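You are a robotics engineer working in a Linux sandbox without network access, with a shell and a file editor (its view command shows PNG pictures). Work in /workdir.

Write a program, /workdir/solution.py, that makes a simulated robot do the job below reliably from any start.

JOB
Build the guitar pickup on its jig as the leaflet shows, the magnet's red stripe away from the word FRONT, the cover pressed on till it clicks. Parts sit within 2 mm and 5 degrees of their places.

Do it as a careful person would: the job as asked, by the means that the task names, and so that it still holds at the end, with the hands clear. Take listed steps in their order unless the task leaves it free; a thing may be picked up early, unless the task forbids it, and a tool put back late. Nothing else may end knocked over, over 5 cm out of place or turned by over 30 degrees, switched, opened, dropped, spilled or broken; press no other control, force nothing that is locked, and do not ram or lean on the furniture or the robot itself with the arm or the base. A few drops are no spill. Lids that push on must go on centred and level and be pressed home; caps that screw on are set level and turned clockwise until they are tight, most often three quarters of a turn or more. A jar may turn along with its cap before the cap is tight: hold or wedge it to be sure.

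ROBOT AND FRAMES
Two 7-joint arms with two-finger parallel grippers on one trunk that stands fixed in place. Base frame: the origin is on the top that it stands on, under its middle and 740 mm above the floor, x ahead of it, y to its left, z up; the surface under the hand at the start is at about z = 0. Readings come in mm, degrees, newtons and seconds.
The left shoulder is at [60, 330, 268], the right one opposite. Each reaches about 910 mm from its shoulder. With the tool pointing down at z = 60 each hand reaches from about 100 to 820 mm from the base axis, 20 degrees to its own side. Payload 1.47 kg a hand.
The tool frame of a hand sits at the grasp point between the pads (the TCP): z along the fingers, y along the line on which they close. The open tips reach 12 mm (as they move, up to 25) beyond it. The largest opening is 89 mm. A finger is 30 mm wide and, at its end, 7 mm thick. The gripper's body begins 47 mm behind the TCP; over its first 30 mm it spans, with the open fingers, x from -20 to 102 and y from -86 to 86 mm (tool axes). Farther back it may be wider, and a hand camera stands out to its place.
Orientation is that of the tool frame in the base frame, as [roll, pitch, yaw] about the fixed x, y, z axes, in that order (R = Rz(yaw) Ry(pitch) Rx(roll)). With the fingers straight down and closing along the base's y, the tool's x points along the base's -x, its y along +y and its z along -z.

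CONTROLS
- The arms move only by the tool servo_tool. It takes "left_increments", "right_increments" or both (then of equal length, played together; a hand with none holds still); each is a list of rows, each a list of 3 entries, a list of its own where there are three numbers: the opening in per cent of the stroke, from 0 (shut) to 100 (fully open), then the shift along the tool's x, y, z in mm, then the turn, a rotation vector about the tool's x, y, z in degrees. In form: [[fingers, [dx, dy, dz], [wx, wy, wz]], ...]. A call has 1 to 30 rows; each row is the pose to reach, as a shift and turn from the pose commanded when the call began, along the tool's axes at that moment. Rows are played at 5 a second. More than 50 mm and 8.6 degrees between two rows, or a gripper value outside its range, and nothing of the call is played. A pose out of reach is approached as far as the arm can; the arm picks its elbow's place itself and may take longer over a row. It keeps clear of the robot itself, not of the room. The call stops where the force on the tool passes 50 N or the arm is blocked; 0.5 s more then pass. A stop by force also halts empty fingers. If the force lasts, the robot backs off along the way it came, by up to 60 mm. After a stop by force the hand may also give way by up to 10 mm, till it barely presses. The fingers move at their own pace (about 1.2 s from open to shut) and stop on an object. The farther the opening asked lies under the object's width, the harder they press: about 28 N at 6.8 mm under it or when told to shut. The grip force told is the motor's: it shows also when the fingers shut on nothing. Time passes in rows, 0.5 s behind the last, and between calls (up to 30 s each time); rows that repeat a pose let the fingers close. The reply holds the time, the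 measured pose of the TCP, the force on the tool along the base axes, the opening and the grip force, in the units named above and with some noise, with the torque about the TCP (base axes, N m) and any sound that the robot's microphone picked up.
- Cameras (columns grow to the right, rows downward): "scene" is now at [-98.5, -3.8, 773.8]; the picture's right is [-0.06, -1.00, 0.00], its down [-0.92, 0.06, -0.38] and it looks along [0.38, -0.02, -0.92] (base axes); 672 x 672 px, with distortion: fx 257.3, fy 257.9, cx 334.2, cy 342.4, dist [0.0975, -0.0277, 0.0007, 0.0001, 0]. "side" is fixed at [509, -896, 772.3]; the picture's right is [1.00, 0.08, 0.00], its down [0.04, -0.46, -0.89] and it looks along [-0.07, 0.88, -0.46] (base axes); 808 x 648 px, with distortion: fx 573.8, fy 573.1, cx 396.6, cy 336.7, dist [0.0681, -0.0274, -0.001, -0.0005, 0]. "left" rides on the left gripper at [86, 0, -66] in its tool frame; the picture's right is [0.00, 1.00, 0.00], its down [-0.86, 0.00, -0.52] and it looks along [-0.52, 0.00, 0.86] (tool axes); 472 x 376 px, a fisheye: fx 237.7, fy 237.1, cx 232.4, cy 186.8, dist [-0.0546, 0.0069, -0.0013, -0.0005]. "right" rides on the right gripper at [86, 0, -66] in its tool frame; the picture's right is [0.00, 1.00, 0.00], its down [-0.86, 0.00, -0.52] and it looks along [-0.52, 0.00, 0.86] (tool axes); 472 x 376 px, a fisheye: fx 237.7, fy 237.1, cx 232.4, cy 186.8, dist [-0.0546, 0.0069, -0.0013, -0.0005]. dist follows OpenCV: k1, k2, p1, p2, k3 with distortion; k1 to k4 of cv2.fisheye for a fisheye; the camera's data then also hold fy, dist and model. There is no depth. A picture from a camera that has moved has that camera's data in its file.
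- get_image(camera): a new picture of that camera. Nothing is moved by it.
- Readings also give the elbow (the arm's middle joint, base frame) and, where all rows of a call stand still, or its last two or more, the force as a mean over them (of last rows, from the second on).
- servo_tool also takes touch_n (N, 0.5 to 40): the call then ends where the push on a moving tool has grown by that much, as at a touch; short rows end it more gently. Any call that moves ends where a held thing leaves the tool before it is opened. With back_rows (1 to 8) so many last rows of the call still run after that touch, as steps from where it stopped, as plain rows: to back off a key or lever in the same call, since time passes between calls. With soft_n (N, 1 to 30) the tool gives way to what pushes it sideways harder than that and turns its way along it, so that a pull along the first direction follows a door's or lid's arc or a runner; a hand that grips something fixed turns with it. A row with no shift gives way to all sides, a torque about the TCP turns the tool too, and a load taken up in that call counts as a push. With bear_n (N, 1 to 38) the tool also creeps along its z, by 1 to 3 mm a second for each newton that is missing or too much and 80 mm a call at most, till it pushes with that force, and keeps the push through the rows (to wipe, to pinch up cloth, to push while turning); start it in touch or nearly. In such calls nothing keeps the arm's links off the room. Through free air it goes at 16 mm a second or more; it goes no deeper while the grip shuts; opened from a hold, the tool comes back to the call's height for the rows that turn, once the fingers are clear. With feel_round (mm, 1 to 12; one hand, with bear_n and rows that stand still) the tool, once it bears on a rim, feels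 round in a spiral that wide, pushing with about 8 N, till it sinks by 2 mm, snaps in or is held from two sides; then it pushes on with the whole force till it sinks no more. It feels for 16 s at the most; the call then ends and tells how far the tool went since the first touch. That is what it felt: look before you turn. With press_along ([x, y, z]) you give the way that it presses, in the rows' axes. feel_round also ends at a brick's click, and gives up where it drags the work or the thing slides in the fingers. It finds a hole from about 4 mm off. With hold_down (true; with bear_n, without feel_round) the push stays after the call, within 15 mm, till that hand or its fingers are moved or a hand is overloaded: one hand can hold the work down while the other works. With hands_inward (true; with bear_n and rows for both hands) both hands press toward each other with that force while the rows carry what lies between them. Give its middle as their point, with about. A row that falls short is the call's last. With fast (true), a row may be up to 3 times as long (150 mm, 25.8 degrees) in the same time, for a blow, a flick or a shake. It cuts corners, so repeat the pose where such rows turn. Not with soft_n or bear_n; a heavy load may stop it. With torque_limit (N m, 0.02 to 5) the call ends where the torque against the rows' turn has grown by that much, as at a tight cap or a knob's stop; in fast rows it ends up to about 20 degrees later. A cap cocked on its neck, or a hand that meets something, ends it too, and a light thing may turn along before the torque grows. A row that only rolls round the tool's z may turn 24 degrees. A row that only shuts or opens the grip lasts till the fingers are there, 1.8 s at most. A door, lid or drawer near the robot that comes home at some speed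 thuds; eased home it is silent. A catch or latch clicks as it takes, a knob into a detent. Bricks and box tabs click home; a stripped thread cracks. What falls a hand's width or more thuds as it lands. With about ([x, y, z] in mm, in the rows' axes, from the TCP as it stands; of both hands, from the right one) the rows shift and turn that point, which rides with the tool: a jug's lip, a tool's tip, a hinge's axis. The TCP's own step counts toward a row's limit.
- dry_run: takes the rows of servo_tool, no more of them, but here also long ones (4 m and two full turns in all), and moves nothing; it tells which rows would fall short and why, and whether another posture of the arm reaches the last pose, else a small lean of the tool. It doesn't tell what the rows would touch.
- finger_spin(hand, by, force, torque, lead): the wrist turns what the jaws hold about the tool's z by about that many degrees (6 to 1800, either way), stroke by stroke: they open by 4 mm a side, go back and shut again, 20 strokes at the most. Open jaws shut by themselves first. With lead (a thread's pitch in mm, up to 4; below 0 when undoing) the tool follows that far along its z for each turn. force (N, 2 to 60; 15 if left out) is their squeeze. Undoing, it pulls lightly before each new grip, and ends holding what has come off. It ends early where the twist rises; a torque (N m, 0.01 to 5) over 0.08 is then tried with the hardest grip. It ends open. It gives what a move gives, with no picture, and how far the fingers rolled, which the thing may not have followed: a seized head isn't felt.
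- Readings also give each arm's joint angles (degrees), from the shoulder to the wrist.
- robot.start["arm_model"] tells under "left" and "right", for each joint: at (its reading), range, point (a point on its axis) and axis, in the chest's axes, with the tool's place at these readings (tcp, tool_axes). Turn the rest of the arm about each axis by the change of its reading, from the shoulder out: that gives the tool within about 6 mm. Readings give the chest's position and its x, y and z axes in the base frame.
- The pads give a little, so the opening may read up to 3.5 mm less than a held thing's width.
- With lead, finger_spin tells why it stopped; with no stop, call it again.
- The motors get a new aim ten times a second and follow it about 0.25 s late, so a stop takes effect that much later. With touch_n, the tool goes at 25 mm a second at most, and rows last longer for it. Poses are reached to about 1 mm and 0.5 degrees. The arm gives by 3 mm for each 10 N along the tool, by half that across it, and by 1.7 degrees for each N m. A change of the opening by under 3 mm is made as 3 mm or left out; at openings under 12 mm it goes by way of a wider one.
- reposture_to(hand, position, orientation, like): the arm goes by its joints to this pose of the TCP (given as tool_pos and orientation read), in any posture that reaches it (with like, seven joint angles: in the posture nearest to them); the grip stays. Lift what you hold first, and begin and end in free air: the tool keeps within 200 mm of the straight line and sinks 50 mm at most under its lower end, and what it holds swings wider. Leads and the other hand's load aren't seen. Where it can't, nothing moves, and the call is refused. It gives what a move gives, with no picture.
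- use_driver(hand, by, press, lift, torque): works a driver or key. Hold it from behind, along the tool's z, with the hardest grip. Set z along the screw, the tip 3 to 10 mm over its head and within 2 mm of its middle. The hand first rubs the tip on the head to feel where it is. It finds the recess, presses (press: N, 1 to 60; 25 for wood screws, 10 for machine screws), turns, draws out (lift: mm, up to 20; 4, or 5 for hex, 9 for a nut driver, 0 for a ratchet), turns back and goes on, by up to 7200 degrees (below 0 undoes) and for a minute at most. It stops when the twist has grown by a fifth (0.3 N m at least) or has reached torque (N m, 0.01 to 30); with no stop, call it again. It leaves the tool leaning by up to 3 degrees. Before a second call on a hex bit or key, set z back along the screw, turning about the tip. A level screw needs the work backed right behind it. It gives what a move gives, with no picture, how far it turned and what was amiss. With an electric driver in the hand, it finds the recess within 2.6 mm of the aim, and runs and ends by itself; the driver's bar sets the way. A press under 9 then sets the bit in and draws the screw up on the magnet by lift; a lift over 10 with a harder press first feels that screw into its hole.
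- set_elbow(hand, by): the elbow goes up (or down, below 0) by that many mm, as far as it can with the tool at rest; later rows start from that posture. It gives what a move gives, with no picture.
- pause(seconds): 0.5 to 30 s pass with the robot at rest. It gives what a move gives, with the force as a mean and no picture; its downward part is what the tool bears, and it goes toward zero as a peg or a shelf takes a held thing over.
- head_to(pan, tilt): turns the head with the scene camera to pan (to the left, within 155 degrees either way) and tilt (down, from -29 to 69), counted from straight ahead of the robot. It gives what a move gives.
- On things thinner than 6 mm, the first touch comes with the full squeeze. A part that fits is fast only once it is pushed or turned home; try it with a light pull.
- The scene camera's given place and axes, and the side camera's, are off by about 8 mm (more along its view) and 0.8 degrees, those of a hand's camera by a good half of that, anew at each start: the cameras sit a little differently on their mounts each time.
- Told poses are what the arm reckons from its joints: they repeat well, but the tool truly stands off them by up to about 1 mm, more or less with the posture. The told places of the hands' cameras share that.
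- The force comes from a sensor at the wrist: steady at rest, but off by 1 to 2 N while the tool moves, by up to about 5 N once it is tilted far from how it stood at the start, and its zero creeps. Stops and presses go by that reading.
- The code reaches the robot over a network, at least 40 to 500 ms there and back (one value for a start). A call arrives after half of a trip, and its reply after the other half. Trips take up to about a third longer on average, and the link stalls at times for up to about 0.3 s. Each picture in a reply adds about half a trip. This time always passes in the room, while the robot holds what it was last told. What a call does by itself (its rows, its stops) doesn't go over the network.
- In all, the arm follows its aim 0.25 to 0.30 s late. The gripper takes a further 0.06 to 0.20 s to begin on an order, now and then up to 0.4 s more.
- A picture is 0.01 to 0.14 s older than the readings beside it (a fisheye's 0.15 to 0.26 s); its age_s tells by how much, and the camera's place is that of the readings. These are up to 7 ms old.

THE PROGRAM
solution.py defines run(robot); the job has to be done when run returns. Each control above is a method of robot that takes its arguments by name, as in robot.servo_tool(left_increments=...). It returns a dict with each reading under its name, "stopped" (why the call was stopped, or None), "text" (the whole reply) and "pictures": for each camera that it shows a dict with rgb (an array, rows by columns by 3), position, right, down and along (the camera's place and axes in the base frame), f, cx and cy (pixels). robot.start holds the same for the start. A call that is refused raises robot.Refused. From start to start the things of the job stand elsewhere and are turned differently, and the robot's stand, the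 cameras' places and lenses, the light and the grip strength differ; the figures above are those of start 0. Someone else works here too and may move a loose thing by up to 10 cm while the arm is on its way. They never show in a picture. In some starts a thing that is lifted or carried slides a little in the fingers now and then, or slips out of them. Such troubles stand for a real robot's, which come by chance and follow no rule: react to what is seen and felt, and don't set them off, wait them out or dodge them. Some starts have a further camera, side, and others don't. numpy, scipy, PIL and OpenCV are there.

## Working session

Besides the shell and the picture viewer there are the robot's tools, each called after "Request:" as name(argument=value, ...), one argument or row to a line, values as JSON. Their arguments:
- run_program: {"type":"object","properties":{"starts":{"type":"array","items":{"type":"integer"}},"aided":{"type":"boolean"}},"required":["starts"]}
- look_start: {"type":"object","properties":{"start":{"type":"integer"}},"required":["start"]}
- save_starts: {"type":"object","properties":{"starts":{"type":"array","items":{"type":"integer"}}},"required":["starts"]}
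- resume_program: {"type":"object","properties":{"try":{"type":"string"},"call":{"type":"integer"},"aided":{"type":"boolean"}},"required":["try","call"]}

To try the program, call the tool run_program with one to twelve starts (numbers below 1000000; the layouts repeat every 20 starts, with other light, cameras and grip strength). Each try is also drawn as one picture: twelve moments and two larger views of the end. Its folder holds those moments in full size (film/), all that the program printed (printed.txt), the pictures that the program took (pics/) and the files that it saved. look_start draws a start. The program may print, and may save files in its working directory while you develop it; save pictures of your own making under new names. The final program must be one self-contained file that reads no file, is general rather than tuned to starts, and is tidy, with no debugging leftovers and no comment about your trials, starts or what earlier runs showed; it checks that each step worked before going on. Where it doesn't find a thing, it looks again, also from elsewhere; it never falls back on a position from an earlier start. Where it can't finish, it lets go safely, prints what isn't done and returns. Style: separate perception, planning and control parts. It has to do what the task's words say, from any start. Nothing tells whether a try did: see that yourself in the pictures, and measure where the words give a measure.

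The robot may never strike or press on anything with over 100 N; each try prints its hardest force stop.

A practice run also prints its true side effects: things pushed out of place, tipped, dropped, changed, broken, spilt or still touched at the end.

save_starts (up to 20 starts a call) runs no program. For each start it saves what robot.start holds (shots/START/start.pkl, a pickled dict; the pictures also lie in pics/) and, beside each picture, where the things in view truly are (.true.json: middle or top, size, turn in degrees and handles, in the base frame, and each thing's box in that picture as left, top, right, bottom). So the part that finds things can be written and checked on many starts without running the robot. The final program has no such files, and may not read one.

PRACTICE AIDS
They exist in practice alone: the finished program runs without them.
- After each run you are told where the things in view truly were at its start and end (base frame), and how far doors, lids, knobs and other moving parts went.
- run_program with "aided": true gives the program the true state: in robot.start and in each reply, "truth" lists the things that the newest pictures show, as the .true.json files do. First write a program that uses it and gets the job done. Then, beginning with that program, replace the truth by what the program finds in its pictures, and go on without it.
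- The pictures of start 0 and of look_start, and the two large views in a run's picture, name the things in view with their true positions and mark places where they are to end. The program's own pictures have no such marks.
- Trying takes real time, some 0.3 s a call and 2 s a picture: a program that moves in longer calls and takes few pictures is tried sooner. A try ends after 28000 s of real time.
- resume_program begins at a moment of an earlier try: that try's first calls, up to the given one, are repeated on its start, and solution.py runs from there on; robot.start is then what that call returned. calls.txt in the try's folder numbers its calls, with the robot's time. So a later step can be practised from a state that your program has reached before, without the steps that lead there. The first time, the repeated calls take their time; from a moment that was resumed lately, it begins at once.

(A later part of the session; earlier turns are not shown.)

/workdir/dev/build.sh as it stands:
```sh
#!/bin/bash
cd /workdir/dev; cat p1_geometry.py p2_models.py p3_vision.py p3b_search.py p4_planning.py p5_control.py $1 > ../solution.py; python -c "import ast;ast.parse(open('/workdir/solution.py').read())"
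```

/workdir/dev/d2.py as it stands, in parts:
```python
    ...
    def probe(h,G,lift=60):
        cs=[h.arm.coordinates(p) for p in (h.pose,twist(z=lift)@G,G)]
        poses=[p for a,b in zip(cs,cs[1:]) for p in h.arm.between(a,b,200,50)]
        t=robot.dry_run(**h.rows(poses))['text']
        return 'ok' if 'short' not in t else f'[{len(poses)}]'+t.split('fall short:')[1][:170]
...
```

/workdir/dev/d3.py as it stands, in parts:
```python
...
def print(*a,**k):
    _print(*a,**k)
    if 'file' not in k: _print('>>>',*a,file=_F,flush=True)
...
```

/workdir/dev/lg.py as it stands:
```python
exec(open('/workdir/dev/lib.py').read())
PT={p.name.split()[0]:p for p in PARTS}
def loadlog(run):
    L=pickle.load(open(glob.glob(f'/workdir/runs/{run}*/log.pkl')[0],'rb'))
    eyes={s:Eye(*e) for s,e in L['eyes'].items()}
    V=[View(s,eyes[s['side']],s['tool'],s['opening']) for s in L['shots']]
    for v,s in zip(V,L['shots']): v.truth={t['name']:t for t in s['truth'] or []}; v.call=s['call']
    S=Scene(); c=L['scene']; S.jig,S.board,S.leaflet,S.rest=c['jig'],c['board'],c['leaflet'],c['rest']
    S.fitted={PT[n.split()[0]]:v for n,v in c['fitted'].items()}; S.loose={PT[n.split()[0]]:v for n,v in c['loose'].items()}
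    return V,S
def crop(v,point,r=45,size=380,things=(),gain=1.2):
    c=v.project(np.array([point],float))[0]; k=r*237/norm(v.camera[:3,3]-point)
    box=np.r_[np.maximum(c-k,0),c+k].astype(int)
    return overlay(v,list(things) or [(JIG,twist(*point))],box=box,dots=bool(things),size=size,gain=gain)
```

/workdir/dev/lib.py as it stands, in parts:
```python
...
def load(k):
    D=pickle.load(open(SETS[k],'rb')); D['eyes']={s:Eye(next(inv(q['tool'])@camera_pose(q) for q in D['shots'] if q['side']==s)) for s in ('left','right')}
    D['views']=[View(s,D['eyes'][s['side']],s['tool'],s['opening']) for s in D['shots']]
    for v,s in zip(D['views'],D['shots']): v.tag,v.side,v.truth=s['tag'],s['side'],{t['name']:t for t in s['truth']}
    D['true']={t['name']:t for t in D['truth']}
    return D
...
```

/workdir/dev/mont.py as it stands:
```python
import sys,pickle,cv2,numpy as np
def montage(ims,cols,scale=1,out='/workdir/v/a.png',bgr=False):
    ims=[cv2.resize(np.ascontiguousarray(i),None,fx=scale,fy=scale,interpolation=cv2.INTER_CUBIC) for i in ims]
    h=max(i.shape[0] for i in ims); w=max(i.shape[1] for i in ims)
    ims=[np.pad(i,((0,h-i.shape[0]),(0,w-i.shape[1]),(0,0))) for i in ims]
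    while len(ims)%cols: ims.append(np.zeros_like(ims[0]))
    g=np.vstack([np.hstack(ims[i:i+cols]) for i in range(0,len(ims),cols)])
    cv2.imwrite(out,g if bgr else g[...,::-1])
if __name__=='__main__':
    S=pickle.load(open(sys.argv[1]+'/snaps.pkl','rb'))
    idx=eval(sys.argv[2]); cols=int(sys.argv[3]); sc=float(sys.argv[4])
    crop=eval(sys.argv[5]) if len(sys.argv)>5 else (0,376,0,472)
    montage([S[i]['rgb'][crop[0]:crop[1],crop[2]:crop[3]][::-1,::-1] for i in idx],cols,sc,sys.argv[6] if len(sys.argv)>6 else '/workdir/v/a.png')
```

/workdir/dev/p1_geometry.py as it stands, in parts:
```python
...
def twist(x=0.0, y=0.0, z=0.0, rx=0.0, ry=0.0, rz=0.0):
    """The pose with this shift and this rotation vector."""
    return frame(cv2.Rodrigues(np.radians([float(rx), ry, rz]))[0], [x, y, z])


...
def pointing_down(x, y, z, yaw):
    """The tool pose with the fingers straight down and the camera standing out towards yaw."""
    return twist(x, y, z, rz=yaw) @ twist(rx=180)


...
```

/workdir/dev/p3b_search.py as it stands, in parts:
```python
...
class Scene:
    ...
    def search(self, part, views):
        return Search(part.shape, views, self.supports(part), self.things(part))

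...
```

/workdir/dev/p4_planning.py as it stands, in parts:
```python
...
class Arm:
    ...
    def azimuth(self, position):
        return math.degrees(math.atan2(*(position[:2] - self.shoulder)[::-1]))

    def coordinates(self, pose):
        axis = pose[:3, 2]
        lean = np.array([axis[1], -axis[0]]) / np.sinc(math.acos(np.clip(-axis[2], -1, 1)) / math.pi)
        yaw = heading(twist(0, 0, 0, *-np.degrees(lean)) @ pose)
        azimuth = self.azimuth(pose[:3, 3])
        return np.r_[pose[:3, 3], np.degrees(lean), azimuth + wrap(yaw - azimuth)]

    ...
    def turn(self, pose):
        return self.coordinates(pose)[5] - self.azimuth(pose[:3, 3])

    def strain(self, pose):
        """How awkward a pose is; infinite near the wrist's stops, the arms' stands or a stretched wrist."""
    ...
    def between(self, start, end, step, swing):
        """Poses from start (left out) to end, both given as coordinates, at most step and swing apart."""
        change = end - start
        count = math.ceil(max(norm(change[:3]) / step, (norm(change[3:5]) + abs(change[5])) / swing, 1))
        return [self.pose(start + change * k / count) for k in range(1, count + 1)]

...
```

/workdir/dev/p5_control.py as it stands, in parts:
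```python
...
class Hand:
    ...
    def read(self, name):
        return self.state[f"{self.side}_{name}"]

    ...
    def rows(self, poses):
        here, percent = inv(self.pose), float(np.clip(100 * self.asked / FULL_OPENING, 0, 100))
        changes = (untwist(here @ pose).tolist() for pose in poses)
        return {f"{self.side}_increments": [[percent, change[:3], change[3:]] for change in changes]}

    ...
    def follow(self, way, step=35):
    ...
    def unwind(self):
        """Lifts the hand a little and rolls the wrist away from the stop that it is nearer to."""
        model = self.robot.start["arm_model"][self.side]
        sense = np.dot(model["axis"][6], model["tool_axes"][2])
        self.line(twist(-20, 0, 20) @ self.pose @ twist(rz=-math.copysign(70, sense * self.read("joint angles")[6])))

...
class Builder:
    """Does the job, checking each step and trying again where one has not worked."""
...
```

```bash
cd /workdir; cat dev/lib.py; cat > dev/t1.py <<'E'
exec(open('/workdir/dev/lg.py').read())
V,S=loadlog('024_start25')
ims=[crop(V[i],[326,48,30],70,420) for i in (28,29,30,31)]
V,S=loadlog('025_start33')
print(len(V))
ims+=[crop(V[i],[248,50,40],55,420) for i in (25,26)]
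montage(ims,3)
E
export OMP_NUM_THREADS=1 OPENBLAS_NUM_THREADS=1; python dev/t1.py; grep -n "measure magnet" runs/025_start33/log.txt runs/025_start30/log.txt | cut -c1-200 | head -14
```

```text
import sys,pickle,os,glob,time
for _f in os.environ.get('PARTS','p1_geometry p2_models p3_vision p3b_search p4_planning').split():
    exec(compile(open(f'/workdir/dev/{_f}.py').read(),f'/workdir/dev/{_f}.py','exec'))
sys.path.insert(0,'/workdir/dev')
from mont import montage
np.set_printoptions(suppress=True,precision=2,linewidth=200)
def show(T): return np.round(np.r_[T[:3,3],Rotation.from_matrix(T[:3,:3]).as_euler('xyz',degrees=True)],1)
SETS={int(p.split('start')[1].split('/')[0])%20:p for p in sorted(glob.glob('/workdir/runs/01[2-8]*/data.pkl'))}
NAMES={'baseplate':'pickup baseplate','magnet':'bar magnet','black':'black coil bobbin','cream':'cream coil bobbin','cover':'pickup cover'}
def load(k):
    D=pickle.load(open(SETS[k],'rb')); D['eyes']={s:Eye(next(inv(q['tool'])@camera_pose(q) for q in D['shots'] if q['side']==s)) for s in ('left','right')}
    D['views']=[View(s,D['eyes'][s['side']],s['tool'],s['opening']) for s in D['shots']]
    for v,s in zip(D['views'],D['shots']): v.tag,v.side,v.truth=s['tag'],s['side'],{t['name']:t for t in s['truth']}
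    D['true']={t['name']:t for t in D['truth']}
    return D
def overlay(view,things,zoom=6,pad=12,others=(),box=None,dots=True,gain=1.0,size=None):
    pts=[view.outline(s,p,[o for o in [*things,*others] if o[0] is not s or o[1] is not p])[1] for s,p in things]
    allp=np.vstack(pts+[view.project(things[0][1][None,:3,3])])
    if box is None:
        lo=np.maximum(allp.min(0)-pad,0).astype(int); hi=(allp.max(0)+pad).astype(int)
    else: lo,hi=np.array(box[:2]),np.array(box[2:])
    lo=np.minimum(lo,[460,364]); hi=np.maximum(hi,lo+4)
    im=np.clip(255*(view.image[lo[1]:hi[1],lo[0]:hi[0]]/255)**(1/gain),0,255).astype(np.uint8)
    if size: zoom=size/max(im.shape[:2])
    im=cv2.resize(im,None,fx=zoom,fy=zoom,interpolation=cv2.INTER_CUBIC)
    if dots:
      for k,p in enumerate(pts):
        for q in p:
            cv2.circle(im,tuple(np.round(((q-lo+0.5)*zoom-0.5)*16).astype(int)),14,[(0,255,0),(255,0,255),(0,255,255),(255,255,0),(255,0,0)][k%5],-1,cv2.LINE_AA,4)
    return np.ascontiguousarray(im[::-1,::-1])
def loadcal(k):
    D=load(k); cal=pickle.load(open('/workdir/dev/cal.pkl','rb'))[k]
    J=cal['right'][0]; J=twist(*J[:2,3],BOARD_TOP,rz=heading(J))
    for s in cal:
        D['eyes'][s].mount=cal[s][1]; D['eyes'][s].shift=twist(*(J-cal[s][0])[:3,3])
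    D['jig']=J
    return D
SH=dict(baseplate=baseplate_shape(),magnet=magnet_shape(),black=bobbin_shape('black'),cream=bobbin_shape('cream'),cover=cover_shape())
def loadfull(k):
    D=loadcal(k); J=D['jig']
    for v in D['views'][:2]: v.eye.grey=board_grey(v,J)
    D['wide']=[v for v in D['views'] if v.tag=='over' or v.tool[2,3]>150]
    D['board']=find_board(D['wide'],J); D['sup']=[(BOARD,D['board']),(JIG,J)]
    return D
43
runs/025_start33/log.txt:23:[92 172s] measure magnet True [21, 22] [290.  179.9  16.7   0.    0.   90.2] [0.98, 0.99] true [290.0, 180.0, 20.0] y90.0 t0
runs/025_start33/log.txt:31:[116 196s] measure magnet True [25, 26] [248.4  51.9  40.8  12.7   8.  -70.8] [0.95, 0.93] true [248.0, 52.0, 43.0] y-71.0 t16
runs/025_start33/log.txt:33:[122 206s] measure magnet True [27, 28] [248.2  51.9  40.5   6.    7.9 -70.8] [0.96, 0.95] true [248.0, 52.0, 43.0] y-71.0 t16
runs/025_start33/log.txt:35:[128 217s] measure magnet True [29, 30] [248.2  52.   41.2  10.7   7.2 -71.2] [0.91, 0.93] true [248.0, 52.0, 43.0] y-71.0 t16
runs/025_start33/log.txt:37:[133 232s] measure magnet True [31, 32] [248.3  51.9  41.3  11.9   7.3 -71.2] [0.95, 0.93] true [248.0, 52.0, 43.0] y-71.0 t16
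runs/025_start33/log.txt:39:[138 243s] measure magnet True [33, 34] [248.1  51.8  42.   11.2   7.5 -71. ] [0.86, 0.89] true [248.0, 52.0, 43.0] y-71.0 t16
runs/025_start33/log.txt:41:[144 255s] measure magnet True [35, 36] [248.1  51.9  41.2   5.6   8.2 -70.4] [0.94, 0.83] true [248.0, 52.0, 43.0] y-71.0 t16
runs/025_start33/log.txt:43:[150 270s] measure magnet True [37, 38] [247.7  51.4  41.5   1.8   7.5 -70.8] [0.91, 0.93] true [248.0, 52.0, 43.0] y-71.0 t16
runs/025_start33/log.txt:45:[156 288s] measure magnet True [39, 40] [247.6  51.5  41.8   2.5   7.  -71.3] [0.93, 0.9] true [248.0, 52.0, 43.0] y-71.0 t16
runs/025_start33/log.txt:47:[162 299s] measure magnet True [41, 42] [247.8  51.4  41.8   3.    6.8 -71.2] [0.9, 0.92] true [248.0, 52.0, 43.0] y-71.0 t16
runs/025_start30/log.txt:23:[87 178s] measure magnet True [21, 22] [339.6 129.8  16.9   0.   -0.   90.1] [0.98, 0.99] true [340.0, 130.0, 20.0] y90.0 t0
runs/025_start30/log.txt:34:[122 209s] measure magnet True [27, 28] [294.3 -10.5  36.9  -6.3  -1.1 -88.6] [0.86, 0.96] true [295.0, -10.0, 39.0] y-89.0 t0
runs/025_start30/log.txt:36:[128 224s] measure magnet True [29, 30] [294.6 -10.1  36.2   0.   -0.  -88.5] [0.89, 0.87] true [295.0, -10.0, 39.0] y-89.0 t0
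runs/025_start30/log.txt:38:[134 238s] measure magnet True [31, 32] [294.4 -10.4  36.2   0.    0.  -88.9] [0.86, 0.87] true [295.0, -10.0, 39.0] y-89.0 t0
```

View /workdir/v/a.png

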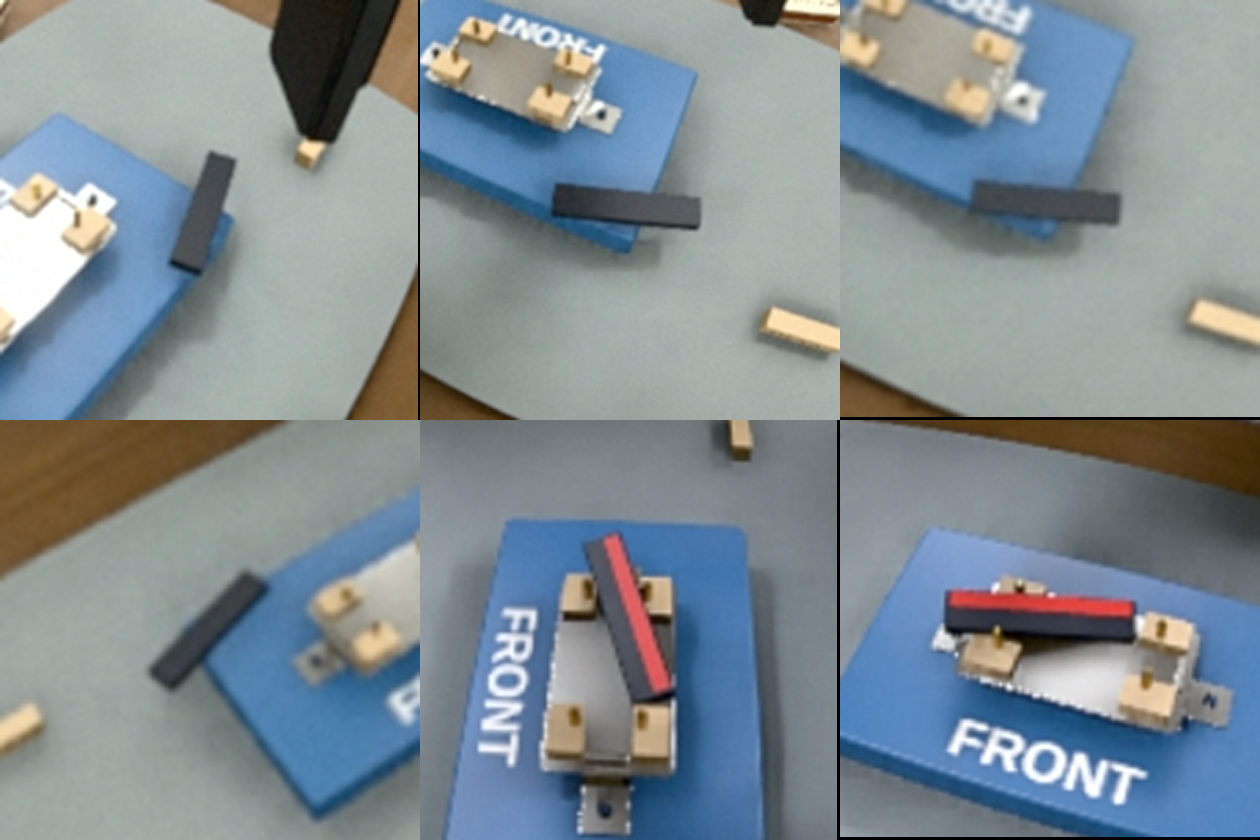

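```bash
cd /workdir; sed 's/  */ /g' runs/025_start36/log.txt | cut -c1-200 | sed -n 11,75p; grep -v "dry_run" runs/025_start36/calls.txt | sed -n 48,80p | cut -c1-250
```

```text
[43 118s] seek black bobbin True [0, 3, 6, 1, 9, 12] [ 454.4 -49.1 0.2 -4.5 -0.4 -133.4] true [454.0, -50.0, 6.0] y-133.0 t0
[51 140s] measure baseplate False [14, 15] [160.7 231.1 0.7 -3.3 0.3 63.2] [0.74, 0.14] true [96.0, 233.0, 11.0] y67.0 t0
[51 140s] find baseplate [160.18 231.43 10.71]
[55 145s] dry run fails right [213.71 186.33 185.71 -0. 0. -40.12]
[56 146s] dry run fails right [223.56 201.72 185.71 -0. 0. -25.12]
[60 156s] seek baseplate True [16, 17] [ 95.8 234. 0.1 0.7 -0.1 67.3] true [96.0, 233.0, 11.0] y67.0 t0
[61 157s] dry run fails right [ 92.09 174.03 80.1 -0. -0. 86.36]
[62 158s] dry run fails right [107.72 175.08 80.1 0. -0. 101.36]
[63 158s] dry run fails right [ 76.73 177.05 80.1 -0. -0. 71.36]
[64 158s] dry run fails right [122.54 180.14 80.1 0. -0. 116.36]
[65 159s] dry run fails right [135.55 188.87 80.1 0. -0. 131.36]
[69 161s] dry run fails right [ 92.09 174.03 80.1 -0. -0. 86.36]
[70 161s] dry run fails right [107.72 175.08 80.1 0. -0. 101.36]
[73 168s] measure baseplate True [18, 19] [ 95.8 233.4 0. 0. -0. -112.9] [0.87, 0.9] true [96.0, 233.0, 11.0] y67.0 t0
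[74 171s] dry run fails right [238.52 175.49 36.22 -0.01 20. 180.03]
[75 171s] dry run fails right [238.52 175.49 36.22 -0.01 20. 0.03]
[76 172s] dry run fails right [246.02 175.49 36.92 -0.02 40. 180.03]
[77 173s] dry run fails right [242.58 175.49 37.62 -0.01 30. 180.03]
[78 173s] dry run fails right [242.58 175.49 37.62 -0.01 30. 0.03]
[79 173s] dry run fails right [254.12 194.83 36.22 -0.01 20. 180.03]
[80 174s] dry run fails right [254.12 194.83 36.22 -0.01 20. 0.03]
[81 174s] dry run fails right [245.24 191.94 36.92 19.99 34.65 150.03]
[82 175s] dry run fails right [261.62 194.83 36.92 -0.02 40. 180.03]
[83 175s] dry run fails right [258.18 194.83 37.63 -0.01 30. 180.03]
[84 176s] dry run fails right [258.18 194.83 37.63 -0.01 30. 0.03]
[85 176s] dry run fails right [260.86 172.62 36.92 19.99 34.65 150.03]
[86 177s] dry run fails right [242.26 193.66 37.62 14.99 25.99 150.03]
[87 177s] dry run fails right [242.26 193.66 37.62 14.99 25.99 -29.97]
[88 178s] dry run fails right [238.74 195.69 36.22 9.99 17.32 150.03]
[89 178s] dry run fails right [238.74 195.69 36.22 9.99 17.32 -29.97]
[90 179s] dry run fails right [257.88 174.34 37.62 14.99 25.99 150.03]
[91 179s] dry run fails right [257.88 174.34 37.62 14.99 25.99 -29.97]
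[92 180s] dry run fails right [269.75 175.5 36.22 -0.01 20. 180.03]
[93 180s] dry run fails right [269.75 175.5 36.22 -0.01 20. 0.03]
[94 181s] dry run fails right [254.36 176.37 36.22 9.99 17.32 150.03]
>>> Trying again: the right hand did not get through (None).
[96 181s] dry run fails right [ 92.04 173.54 80. -0. -0. 86.36]
[97 181s] dry run fails right [107.67 174.59 80. 0. -0. 101.36]
[98 181s] dry run fails right [ 76.67 176.56 80. -0. -0. 71.36]
[99 182s] dry run fails right [122.49 179.65 80. 0. -0. 116.36]
[100 182s] dry run fails right [135.5 188.38 80. 0. -0. 131.36]
[101 182s] dry run fails right [145.8 200.18 80. 0. -0. 146.36]
[105 185s] dry run fails right [ 92.04 173.54 80. -0. -0. 86.36]
[106 185s] dry run fails right [107.67 174.59 80. 0. -0. 101.36]
[109 195s] measure baseplate True [20, 21] [ 96.1 233.2 0. 0. -0. -112.9] [0.87, 0.88] true [96.0, 233.0, 11.0] y67.0 t0
[110 197s] dry run fails right [238.52 175.49 36.22 -0.01 20. 180.03]
[111 198s] dry run fails right [238.52 175.49 36.22 -0.01 20. 0.03]
[112 199s] dry run fails right [246.02 175.49 36.92 -0.02 40. 180.03]
[113 200s] dry run fails right [242.58 175.49 37.62 -0.01 30. 180.03]
[114 200s] dry run fails right [242.58 175.49 37.62 -0.01 30. 0.03]
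[115 201s] dry run fails right [254.12 194.83 36.22 -0.01 20. 180.03]
[116 201s] dry run fails right [254.12 194.83 36.22 -0.01 20. 0.03]
[117 201s] dry run fails right [245.24 191.94 36.92 19.99 34.65 150.03]
[118 202s] dry run fails right [261.62 194.83 36.92 -0.02 40. 180.03]
[119 202s] dry run fails right [258.18 194.83 37.63 -0.01 30. 180.03]
[120 203s] dry run fails right [258.18 194.83 37.63 -0.01 30. 0.03]
[121 203s] dry run fails right [260.86 172.62 36.92 19.99 34.65 150.03]
[122 204s] dry run fails right [242.26 193.66 37.62 14.99 25.99 -29.97]
[123 204s] dry run fails right [242.26 193.66 37.62 14.99 25.99 150.03]
[124 205s] dry run fails right [238.74 195.69 36.22 9.99 17.32 150.03]
[125 205s] dry run fails right [238.74 195.69 36.22 9.99 17.32 -29.97]
[126 206s] dry run fails right [257.88 174.34 37.62 14.99 25.99 -29.97]
[127 206s] dry run fails right [257.88 174.34 37.62 14.99 25.99 150.03]
[128 207s] dry run fails right [269.75 175.5 36.22 -0.01 20. 180.03]
[129 207s] dry run fails right [269.75 175.5 36.22 -0.01 20. 0.03]
50 118.1 s servo_tool
51 118.3 s get_image
53 124.3 s servo_tool
54 124.5 s get_image
58 129.8 s servo_tool
59 131.7 s servo_tool
60 131.9 s get_image
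67 138.7 s servo_tool
68 138.9 s get_image
72 143.5 s servo_tool
73 143.7 s get_image
95 153.5 s servo_tool
103 158.6 s servo_tool
104 158.8 s get_image
108 163.4 s servo_tool
109 163.6 s get_image
131 173.3 s servo_tool
139 178.4 s servo_tool
140 178.6 s get_image
144 183.2 s servo_tool
145 183.4 s get_image
167 193.4 s servo_tool
175 198.5 s servo_tool
176 198.7 s get_image
180 203.3 s servo_tool
181 203.5 s get_image
203 213.4 s servo_tool
211 218.5 s servo_tool
212 218.7 s get_image
216 223.3 s servo_tool
217 223.5 s get_image
239 233.4 s servo_tool
247 238.6 s servo_tool
```

View /workdir/runs/025_start36/film.png

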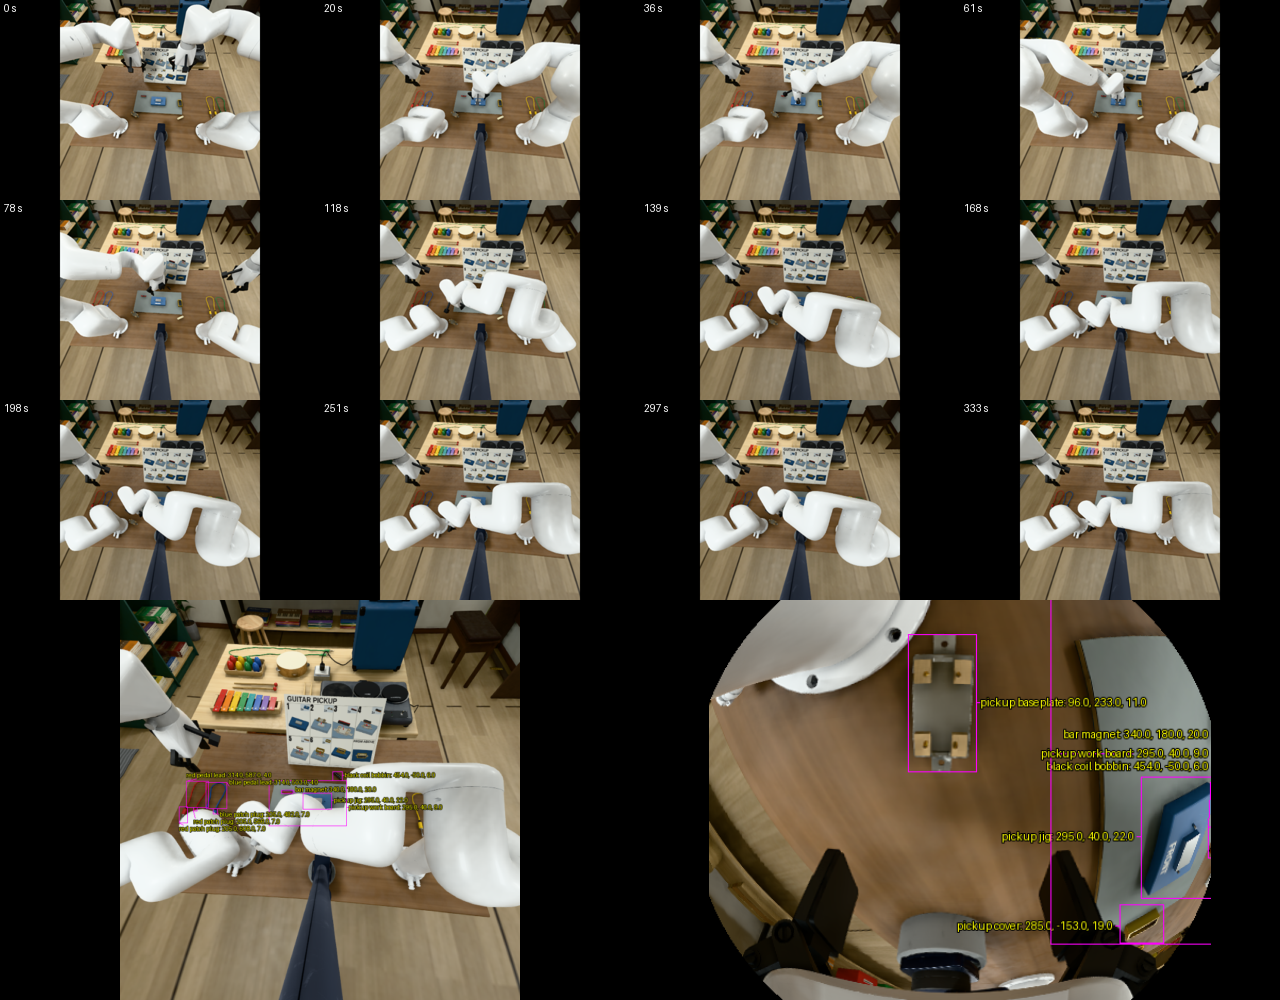

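```bash
cd /workdir/dev; cat > d4.py <<'E'

def run(robot):
    import pickle
    b=Builder(robot); out=[]
    for hand in b.hands: hand.unwind()
    for hand in b.hands: hand.follow([hand.arm.coordinates(hand.pose), hand.arm.coordinates(hand.home)])
    for hand in b.hands:
        start=pointing_down(250,60,140,hand.arm.azimuth(np.array([250,60.,0])))
        hand.follow([hand.arm.coordinates(hand.pose), hand.arm.coordinates(start)])
        for x,y in [(96,233),(113,228),(70,170),(150,270),(100,90)]:
            for lean in (0,15,30,45,60):
                for phi in range(0,360,30):
                    for flip in ((0,180) if lean else (0,)):
                        g=twist(x,y,8,rz=phi)@twist(ry=lean)@pointing_down(0,0,22+15*math.tan(math.radians(lean)),flip)
                        if abs(hand.arm.turn(g))>165: continue
                        C=hand.arm.coordinates; a=g@twist(z=-30); h=C(hand.pose); e=C(a)
                        way=[h,np.r_[h[:3],e[3:]],e,C(g),C(twist(z=30)@g)]
                        poses=[p for u,v in zip(way,way[1:]) for p in hand.arm.between(u,v,100,40)]
                        try: r=robot.dry_run(**hand.rows(poses)); t=r['text']
                        except robot.Refused as e: t='REF '+str(e); r={}
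                        out.append((hand.side,x,y,lean,phi,flip,len(poses),t,g,hand.arm.strain(g),{k:v for k,v in r.items() if k not in('text','pictures')} if len(out)<50 else None))
        hand.follow([hand.arm.coordinates(hand.pose), hand.arm.coordinates(hand.home)])
    pickle.dump((out,robot.start['arm_model']),open('probe.pkl','wb'))
E
./build.sh d4.py
```

```text
(no output)
```

Request:
run_program(
  starts=[22],
  aided=true,
)

```text
start 22: the program ran to its end; ended at 155 s after 999 calls; force stops 0; side effects: none; picture: runs/026_start22/film.png
truly, at the start (base frame, mm): pickup baseplate middle [113.0, 228.0, 11.0], turned -84.0 degrees; bar magnet middle [290.0, 180.0, 20.0], turned 90.0 degrees; black coil bobbin middle [404.0, 150.0, 6.0], turned 42.0 degrees; cream coil bobbin middle [156.0, -131.0, 15.0], turned 21.0 degrees; pickup cover middle [243.0, -132.0, 19.0], turned -56.0 degrees; guitar pickup leaflet middle [548.0, 63.0, 133.0], turned -89.0 degrees; pickup jig middle [245.0, 40.0, 22.0], turned -90.0 degrees; pickup work board middle [245.0, 40.0, 9.0], turned -90.0 degrees; blue pedal lead middle [264.0, 503.0, 4.0]; drum pad set volume knob middle [761.0, -220.0, 84.0], turned to 0.0 degrees (shut 0.0, open 270.0); blue patch plug middle [155.0, 482.0, 7.0], turned -90.0 degrees; red pedal lead middle [264.0, 587.0, 4.0]; blue patch plug middle [155.0, 524.0, 7.0], turned -90.0 degrees; red patch plug middle [155.0, 566.0, 7.0], turned -90.0 degrees
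truly, at the end (base frame, mm): pickup baseplate middle [113.0, 228.0, 11.0], turned -84.0 degrees; bar magnet middle [290.0, 180.0, 20.0], turned 90.0 degrees; black coil bobbin middle [404.0, 150.0, 6.0], turned 42.0 degrees; cream coil bobbin middle [156.0, -131.0, 15.0], turned 21.0 degrees; pickup cover middle [243.0, -132.0, 19.0], turned -56.0 degrees; yellow pedal lead middle [264.0, -423.0, 4.0]; blue pedal lead middle [264.0, 503.0, 4.0]; green pedal lead middle [264.0, -507.0, 4.0]; yellow patch plug middle [155.0, -402.0, 7.0], turned -90.0 degrees; yellow patch plug middle [155.0, -444.0, 7.0], turned -90.0 degrees; blue patch plug middle [155.0, 482.0, 7.0], turned -90.0 degrees; green patch plug middle [155.0, -486.0, 7.0], turned -90.0 degrees; blue patch plug middle [155.0, 524.0, 7.0], turned -90.0 degrees; green patch plug middle [155.0, -528.0, 7.0], turned -90.0 degrees; red pedal lead middle [264.0, 587.0, 4.0]; red patch plug middle [155.0, 566.0, 7.0], turned -90.0 degrees
truly, parts that move: drum pad set volume knob turns from 0 (shut) to 270 (open) degrees: 0 at the start, 0 to 0 on the way, 0 at the end
```

```bash
cd /workdir; cat > dev/t2.py <<'E'
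import pickle,re,collections,numpy as np
out,model=pickle.load(open('/workdir/runs/026_start22/probe.pkl','rb'))
print(model['left']['range'],model['left']['at'])
for o in out[:3]: print(o[:7],o[7][:500],o[10])
c=collections.Counter(re.sub(r'[-\d.]+','#',o[7])[:330] for o in out)
for k,v in c.most_common(12): print(v,k)
E
python dev/t2.py
```

```text
[[-175.0, 175.0], [-116.0, 118.0], [-175.0, 175.0], [-3.0, 181.0], [-175.0, 175.0], [-95.0, 178.0], [-175.0, 175.0]] [-58.01, -34.9, 48.66, 132.64, 26.59, 73.88, 157.04]
('right', 96, 233, 0, 0, 0, 7) right hand would fall short: row 5, 6, 7 (row 5: the arm would meet the other arm; short by 56.0 mm and 0.0 degrees; no clear posture reaches the last pose from here) {'stopped': None, 'right hand would fall short': 'row 5, 6, 7 (row 5: the arm would meet the other arm; short by 56.0 mm and 0.0 degrees; no clear posture reaches the last pose from here)', 'truth': [{'name': 'pickup baseplate', 'centre': [113.0, 228.0, 11.0], 'size': [85.0, 32.0, 22.0], 'yaw': -84.0, 'tilt': 0, 'foot_top_z': [0.0, 22.0]}, {'name': 'bar magnet', 'centre': [290.0, 180.0, 20.0], 'size': [50.0, 11.0, 5.0], 'yaw': 90.0, 'tilt': 0, 'foot_top_z': [17.0, 22.0]}, {'name': 'black coil bobbin', 'centre': [404.0, 150.0, 6.0], 'size': [58.0, 15.0, 11.0], 'yaw': 42.0, 'tilt': 0, 'foot_top_z': [0.0, 11.0]}, {'name': 'cream coil bobbin', 'centre': [156.0, -131.0, 15.0], 'size': [58.0, 15.0, 11.0], 'yaw': 21.0, 'tilt': 0, 'foot_top_z': [9.0, 20.0]}, {'name': 'pickup cover', 'centre': [243.0, -132.0, 19.0], 'size': [64.0, 36.0, 19.0], 'yaw': -56.0, 'tilt': 0, 'foot_top_z': [9.0, 28.0]}, {'name': 'pickup jig', 'centre': [245.0, 40.0, 22.0], 'size': [130.0, 80.0, 26.0], 'yaw': -90.0, 'tilt': 0, 'foot_top_z': [9.0, 35.0]}, {'name': 'pickup work board', 'centre': [245.0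, 40.0, 9.0], 'size': [420.0, 220.0, 17.0], 'yaw': -90.0, 'tilt': 0, 'foot_top_z': [0.0, 17.0]}, {'name': 'blue pedal lead', 'centre': [264.0, 503.0, 4.0], 'corners': [[190.0, 482.0, 7.0], [316.0, 483.0, 3.0], [320.0, 526.0, 3.0], [190.0, 524.0, 7.0]], 'top_z': 7.0}, {'name': 'guitar pickup leaflet', 'centre': [548.0, 63.0, 133.0], 'size': [420.0, 193.0, 265.0], 'yaw': -89.0, 'tilt': 0, 'foot_top_z': [0.0, 265.0]}, {'name': 'blue patch plug', 'centre': [155.0, 482.0, 7.0], 'size': [14.0, 14.0, 70.0], 'yaw': -90.0, 'tilt': 90, 'foot_top_z': [0.0, 14.0]}, {'name': 'blue patch plug', 'centre': [155.0, 524.0, 7.0], 'size': [14.0, 14.0, 70.0], 'yaw': -90.0, 'tilt': 90, 'foot_top_z': [0.0, 14.0]}, {'name': 'red pedal lead', 'centre': [264.0, 587.0, 4.0], 'corners': [[190.0, 566.0, 7.0], [324.0, 575.0, 3.0], [320.0, 611.0, 3.0], [190.0, 608.0, 7.0]], 'top_z': 7.0}, {'name': 'red patch plug', 'centre': [155.0, 566.0, 7.0], 'size': [14.0, 14.0, 70.0], 'yaw': -90.0, 'tilt': 90, 'foot_top_z': [0.0, 14.0]}, {'name': 'red patch plug', 'centre': [155.0, 608.0, 7.0], 'size': [14.0, 14.0, 70.0], 'yaw': -90.0, 'tilt': 90, 'foot_top_z': [0.0, 14.0]}]}
('right', 96, 233, 0, 30, 0, 6) right hand would fall short: row 4, 5, 6 (row 4: the arm would meet the other arm; short by 66.0 mm and 0.0 degrees; no clear posture reaches the last pose from here) {'stopped': None, 'right hand would fall short': 'row 4, 5, 6 (row 4: the arm would meet the other arm; short by 66.0 mm and 0.0 degrees; no clear posture reaches the last pose from here)', 'truth': [{'name': 'pickup baseplate', 'centre': [113.0, 228.0, 11.0], 'size': [85.0, 32.0, 22.0], 'yaw': -84.0, 'tilt': 0, 'foot_top_z': [0.0, 22.0]}, {'name': 'bar magnet', 'centre': [290.0, 180.0, 20.0], 'size': [50.0, 11.0, 5.0], 'yaw': 90.0, 'tilt': 0, 'foot_top_z':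 [17.0, 22.0]}, {'name': 'black coil bobbin', 'centre': [404.0, 150.0, 6.0], 'size': [58.0, 15.0, 11.0], 'yaw': 42.0, 'tilt': 0, 'foot_top_z': [0.0, 11.0]}, {'name': 'cream coil bobbin', 'centre': [156.0, -131.0, 15.0], 'size': [58.0, 15.0, 11.0], 'yaw': 21.0, 'tilt': 0, 'foot_top_z': [9.0, 20.0]}, {'name': 'pickup cover', 'centre': [243.0, -132.0, 19.0], 'size': [64.0, 36.0, 19.0], 'yaw': -56.0, 'tilt': 0, 'foot_top_z': [9.0, 28.0]}, {'name': 'pickup jig', 'centre': [245.0, 40.0, 22.0], 'size': [130.0, 80.0, 26.0], 'yaw': -90.0, 'tilt': 0, 'foot_top_z': [9.0, 35.0]}, {'name': 'pickup work board', 'centre': [245.0, 40.0, 9.0], 'size': [420.0, 220.0, 17.0], 'yaw': -90.0, 'tilt': 0, 'foot_top_z': [0.0, 17.0]}, {'name': 'blue pedal lead', 'centre': [264.0, 503.0, 4.0], 'corners': [[190.0, 482.0, 7.0], [316.0, 483.0, 3.0], [320.0, 526.0, 3.0], [190.0, 524.0, 7.0]], 'top_z': 7.0}, {'name': 'guitar pickup leaflet', 'centre': [548.0, 63.0, 133.0], 'size': [420.0, 193.0, 265.0], 'yaw': -89.0, 'tilt': 0, 'foot_top_z': [0.0, 265.0]}, {'name': 'blue patch plug', 'centre': [155.0, 482.0, 7.0], 'size': [14.0, 14.0, 70.0], 'yaw': -90.0, 'tilt': 90, 'foot_top_z': [0.0, 14.0]}, {'name': 'blue patch plug', 'centre': [155.0, 524.0, 7.0], 'size': [14.0, 14.0, 70.0], 'yaw': -90.0, 'tilt': 90, 'foot_top_z': [0.0, 14.0]}, {'name': 'red pedal lead', 'centre': [264.0, 587.0, 4.0], 'corners': [[190.0, 566.0, 7.0], [324.0, 575.0, 3.0], [320.0, 611.0, 3.0], [190.0, 608.0, 7.0]], 'top_z': 7.0}, {'name': 'red patch plug', 'centre': [155.0, 566.0, 7.0], 'size': [14.0, 14.0, 70.0], 'yaw': -90.0, 'tilt': 90, 'foot_top_z': [0.0, 14.0]}, {'name': 'red patch plug', 'centre': [155.0, 608.0, 7.0], 'size': [14.0, 14.0, 70.0], 'yaw': -90.0, 'tilt': 90, 'foot_top_z': [0.0, 14.0]}]}
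('right', 96, 233, 0, 60, 0, 6) right hand would fall short: row 4, 5, 6 (row 4: the arm would meet the other arm; short by 71.0 mm and 0.0 degrees; no clear posture reaches the last pose from here) {'stopped': None, 'right hand would fall short': 'row 4, 5, 6 (row 4: the arm would meet the other arm; short by 71.0 mm and 0.0 degrees; no clear posture reaches the last pose from here)', 'truth': [{'name': 'pickup baseplate', 'centre': [113.0, 228.0, 11.0], 'size': [85.0, 32.0, 22.0], 'yaw': -84.0, 'tilt': 0, 'foot_top_z': [0.0, 22.0]}, {'name': 'bar magnet', 'centre': [290.0, 180.0, 20.0], 'size': [50.0, 11.0, 5.0], 'yaw': 90.0, 'tilt': 0, 'foot_top_z': [17.0, 22.0]}, {'name': 'black coil bobbin', 'centre': [404.0, 150.0, 6.0], 'size': [58.0, 15.0, 11.0], 'yaw': 42.0, 'tilt': 0, 'foot_top_z': [0.0, 11.0]}, {'name': 'cream coil bobbin', 'centre': [156.0, -131.0, 15.0], 'size': [58.0, 15.0, 11.0], 'yaw': 21.0, 'tilt': 0, 'foot_top_z': [9.0, 20.0]}, {'name': 'pickup cover', 'centre': [243.0, -132.0, 19.0], 'size': [64.0, 36.0, 19.0], 'yaw': -56.0, 'tilt': 0, 'foot_top_z': [9.0, 28.0]}, {'name': 'pickup jig', 'centre': [245.0, 40.0, 22.0], 'size': [130.0, 80.0, 26.0], 'yaw': -90.0, 'tilt': 0, 'foot_top_z': [9.0, 35.0]}, {'name': 'pickup work board', 'centre': [245.0, 40.0, 9.0], 'size': [420.0, 220.0, 17.0], 'yaw': -90.0, 'tilt': 0, 'foot_top_z': [0.0, 17.0]}, {'name': 'blue pedal lead', 'centre': [264.0, 503.0, 4.0], 'corners': [[190.0, 482.0, 7.0], [316.0, 483.0, 3.0], [320.0, 526.0, 3.0], [190.0, 524.0, 7.0]], 'top_z': 7.0}, {'name': 'guitar pickup leaflet', 'centre': [548.0, 63.0, 133.0], 'size': [420.0, 193.0, 265.0], 'yaw': -89.0, 'tilt': 0, 'foot_top_z': [0.0, 265.0]}, {'name': 'blue patch plug', 'centre': [155.0, 482.0, 7.0], 'size': [14.0, 14.0, 70.0], 'yaw': -90.0,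 'tilt': 90, 'foot_top_z': [0.0, 14.0]}, {'name': 'blue patch plug', 'centre': [155.0, 524.0, 7.0], 'size': [14.0, 14.0, 70.0], 'yaw': -90.0, 'tilt': 90, 'foot_top_z': [0.0, 14.0]}, {'name': 'red pedal lead', 'centre': [264.0, 587.0, 4.0], 'corners': [[190.0, 566.0, 7.0], [324.0, 575.0, 3.0], [320.0, 611.0, 3.0], [190.0, 608.0, 7.0]], 'top_z': 7.0}, {'name': 'red patch plug', 'centre': [155.0, 566.0, 7.0], 'size': [14.0, 14.0, 70.0], 'yaw': -90.0, 'tilt': 90, 'foot_top_z': [0.0, 14.0]}, {'name': 'red patch plug', 'centre': [155.0, 608.0, 7.0], 'size': [14.0, 14.0, 70.0], 'yaw': -90.0, 'tilt': 90, 'foot_top_z': [0.0, 14.0]}]}
315 every row is in reach
73 left hand would fall short: row #, #, # (row #: the arm would meet the robot's body; short by # mm and # degrees; no clear posture reaches the last pose from here)
60 right hand would fall short: row #, #, # (row #: the arm would meet the robot's body; short by # mm and # degrees; no clear posture reaches the last pose from here)
41 right hand would fall short: row #, #, #, # (row #: the arm would meet the other arm; short by # mm and # degrees; no clear posture reaches the last pose from here)
36 left hand would fall short: row #, #, # (row #: joint #, # at its end (# is at the shoulder); short by # mm and # degrees; no clear posture reaches the last pose from here)
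35 right hand would fall short: row #, #, # (row #: the arm would meet the other arm; short by # mm and # degrees; no clear posture reaches the last pose from here; it does with the tool turned by [#, #, #] degrees about the base axes)
32 right hand would fall short: row #, #, # (row #: the arm would meet the other arm; short by # mm and # degrees; no clear posture reaches the last pose from here)
31 right hand would fall short: row #, #, # (row #: the arm would meet the robot's body; short by # mm and # degrees; no clear posture reaches the last pose from here; it does with the tool turned by [#, #, #] degrees about the base axes)
30 left hand would fall short: row #, #, # (row #: the arm would meet the robot's body; short by # mm and # degrees; no clear posture reaches the last pose from here; it does with the tool turned by [#, #, #] degrees about the base axes)
26 left hand would fall short: row #, #, #, #, # (row #: the arm would meet the robot's body; short by # mm and # degrees; no clear posture reaches the last pose from here)
17 left hand would fall short: row #, #, #, #, # (row #: joint # at its end (# is at the shoulder); short by # mm and # degrees; no clear posture reaches the last pose from here)
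16 right hand would fall short: row #, #, #, #, # (row #: the arm would meet the other arm; short by # mm and # degrees; no clear posture reaches the last pose from here)
```

```bash
cd /workdir; cat > dev/t2.py <<'E'
import pickle,re,collections,numpy as np
out,model=pickle.load(open('/workdir/runs/026_start22/probe.pkl','rb'))
def code(t):
    if 'every row' in t: return 'O'
    if 'other arm' in t: return 'a'
    if "robot's body" in t: return 'b'
    m=re.search(r'joint ([\d, ]+) at',t)
    return m.group(1)[-1] if m else '?'
for side in ('right','left'):
  for xy in [(96,233),(113,228),(70,170),(150,270),(100,90)]:
    print(side,xy,'  phi(0..330: tool top leans to phi), flip0=camera down | flip180; UPPER second letter: strain finite')
    for lean in (0,15,30,45,60):
        row=''
        for flip in (0,180):
            for phi in range(0,360,30):
                o=[o for o in out if o[:6]==(side,*xy,lean,phi,flip)]
                row+=(code(o[0][7])+('+' if o[0][9]<1e9 else ' ')) if o else '. '
            row+=' | '
        print('  ',lean,'\t',row)
E
python dev/t2.py
```

```text
right (96, 233)   phi(0..330: tool top leans to phi), flip0=camera down | flip180; UPPER second letter: strain finite
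   0 	 a a a a b a a a a . a a  | . . . . . . . . . . . .  | 
   15 	 b b a a a a a a a . O+b+ | b b b . a a a a a b+a+b+ | 
   30 	 b+b b a a a a b+O . O b+ | b+b b . a a a b+O O O b+ | 
   45 	 b+b+? a a a b+b b . O O  | b+b+? . a a b+b b O O O  | 
   60 	 b+?+? ? a a+b+b b . O O  | b+?+? . a a+b+b b O O O  | 
right (113, 228)   phi(0..330: tool top leans to phi), flip0=camera down | flip180; UPPER second letter: strain finite
   0 	 a a a b b a a a a . a a  | . . . . . . . . . . . .  | 
   15 	 b+b a a a a a a a . O+O+ | b+b b . a a a a a+b+b+b+ | 
   30 	 b+b+b a a a a b O . O O+ | b+b+b . a a a b O O O O+ | 
   45 	 O+b+? a a a b+b b . O O  | O+b+? . a a b+b b O O O  | 
   60 	 O+?+? ? a a b+b b . O O  | O+?+? . a a b+b b O O O  | 
right (70, 170)   phi(0..330: tool top leans to phi), flip0=camera down | flip180; UPPER second letter: strain finite
   0 	 a+a+a+a+a+a+a+a+a . a a+ | . . . . . . . . . . . .  | 
   15 	 O+a a a a a a+O+O . O O+ | O+a a . a a a+O+O+O O+O+ | 
   30 	 O+b+a a a a O+O b . O O  | O+b+a . a a O+O b O O O  | 
   45 	 O+b+b a a a+O+b b . O O  | O+b+b . a a+O+b b O O O  | 
   60 	 O+b+? a a a+b+b b . O O  | O+b+? . a a+b+b b b O O  | 
right (150, 270)   phi(0..330: tool top leans to phi), flip0=camera down | flip180; UPPER second letter: strain finite
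   0 	 a b b a b b a b b . b a  | . . . . . . . . . . . .  | 
   15 	 b+b b a b a a a a . O+O+ | b+b b . a a a a a b a+a+ | 
   30 	 O+b+b+b a a a a b . O O+ | O+b+b . a a a a b b O O+ | 
   45 	 O+?+? ? a a a b b . O O+ | O+?+? . a a a b b O O O+ | 
   60 	 O+?+? ? a a b b b . O O  | O+?+? . a a b b b O O O  | 
right (100, 90)   phi(0..330: tool top leans to phi), flip0=camera down | flip180; UPPER second letter: strain finite
   0 	 O+O+O+O+O+O+O+O+O . O+O+ | . . . . . . . . . . . .  | 
   15 	 O+O+O+O+O+O+O+b+b . O O+ | O+O+O . O+O+O+O+O O O O+ | 
   30 	 O+O+O+a a a+O+b b . O O  | O+O+O . a a+b+b b O O O  | 
   45 	 O+O+O+a a a+b+b b . O O  | O+O+O . a a+b+b b b O O  | 
   60 	 O+O+O+a a a+b+b b . O O  | O+O+O . a a+b+b b 7 O O  | 
left (96, 233)   phi(0..330: tool top leans to phi), flip0=camera down | flip180; UPPER second letter: strain finite
   0 	 4 4 4 7 . 4 4 4 4 4 4 4  | . . . . . . . . . . . .  | 
   15 	 b b 4 7 . 4 4 b 4 O O b  | b b 4 4 4 4 4 b 7 b . 4  | 
   30 	 b b 4 b . 4 b b O+O+O+b+ | b b 4 b 4 4 b b O+b . b+ | 
   45 	 b+b b b . 4 b b+b+O+O+O+ | b+b b 4 b 4 b b+b+O . O  | 
   60 	 b+b+b b b b b+b+b+O+O+O+ | b+b+b b b b b+b+b+. . O  | 
left (113, 228)   phi(0..330: tool top leans to phi), flip0=camera down | flip180; UPPER second letter: strain finite
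   0 	 4 4 4 7 . 4 4 4 4 4 4 4  | . . . . . . . . . . . .  | 
   15 	 b b 4 7 . 4 4 b 4 O O O  | b b 4 4 4 4 4 b 7 b . 7  | 
   30 	 b+b 4 b . 4 b b O+O+O+O+ | b+b 4 b 4 b b b O+O . O  | 
   45 	 b+b+b b . 4 b b+b+O+O+O+ | b+b+b 4 b 4 b b+b+O . O  | 
   60 	 O+b+b 4 . b b b+b+O+O+O+ | O+b+b 4 b b b b+b+O . O  | 
left (70, 170)   phi(0..330: tool top leans to phi), flip0=camera down | flip180; UPPER second letter: strain finite
   0 	 4 4 7 . b 4 4 4 4 4 4 4  | . . . . . . . . . . . .  | 
   15 	 O 4 4 . b 4 O O+O+O+O+O+ | O 4 4 4 4 4 O O+O+. b O+ | 
   30 	 O+4 4 . b 4 O+O+b+O+O+O+ | O+4 4 b b 4 O+O+b . O O+ | 
   45 	 O+b 4 . b 4 O+b+b+O+O+O+ | O+b 4 4 b 4 O+b+b . O O+ | 
   60 	 O+b b . b b O+b+b+b+O+O+ | O+b b b b b O+b+b . O O+ | 
left (150, 270)   phi(0..330: tool top leans to phi), flip0=camera down | flip180; UPPER second letter: strain finite
   0 	 4 4 4 7 b . 4 4 4 4 4 4  | . . . . . . . . . . . .  | 
   15 	 b b 4 4 b . 4 4 b b O O  | b b 4 4 4 4 4 4 b 7 b .  | 
   30 	 O+b+b b b . 4 b b b+O+O+ | O b+b 4 4 4 4 b b b+O .  | 
   45 	 O+b+b+b b . b b b+O+O+O+ | O b+b+b b 4 b b b+O+O .  | 
   60 	 O+O+b+b b . b b b+O+O+O+ | O O+b+b b b b b b+O+O .  | 
left (100, 90)   phi(0..330: tool top leans to phi), flip0=camera down | flip180; UPPER second letter: strain finite
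   0 	 O+O+O+. b O+O+O+O+O+O+O+ | . . . . . . . . . . . .  | 
   15 	 O+O b . b O O+b+b+O+O+O+ | O+O O b b O O+O+O+. O O+ | 
   30 	 O+O b . b O O+b+b+O+O+O+ | O+O b 4 4 b O+b+b+. O O+ | 
   45 	 O+O 4 . b 4 b+b+b+b+O+O+ | O+O 4 4 b 4 b+b+b+. O O+ | 
   60 	 O+O b . b b b+b+b+b+O+O+ | O+O b b b b b+b+b+. O O+ | 
```

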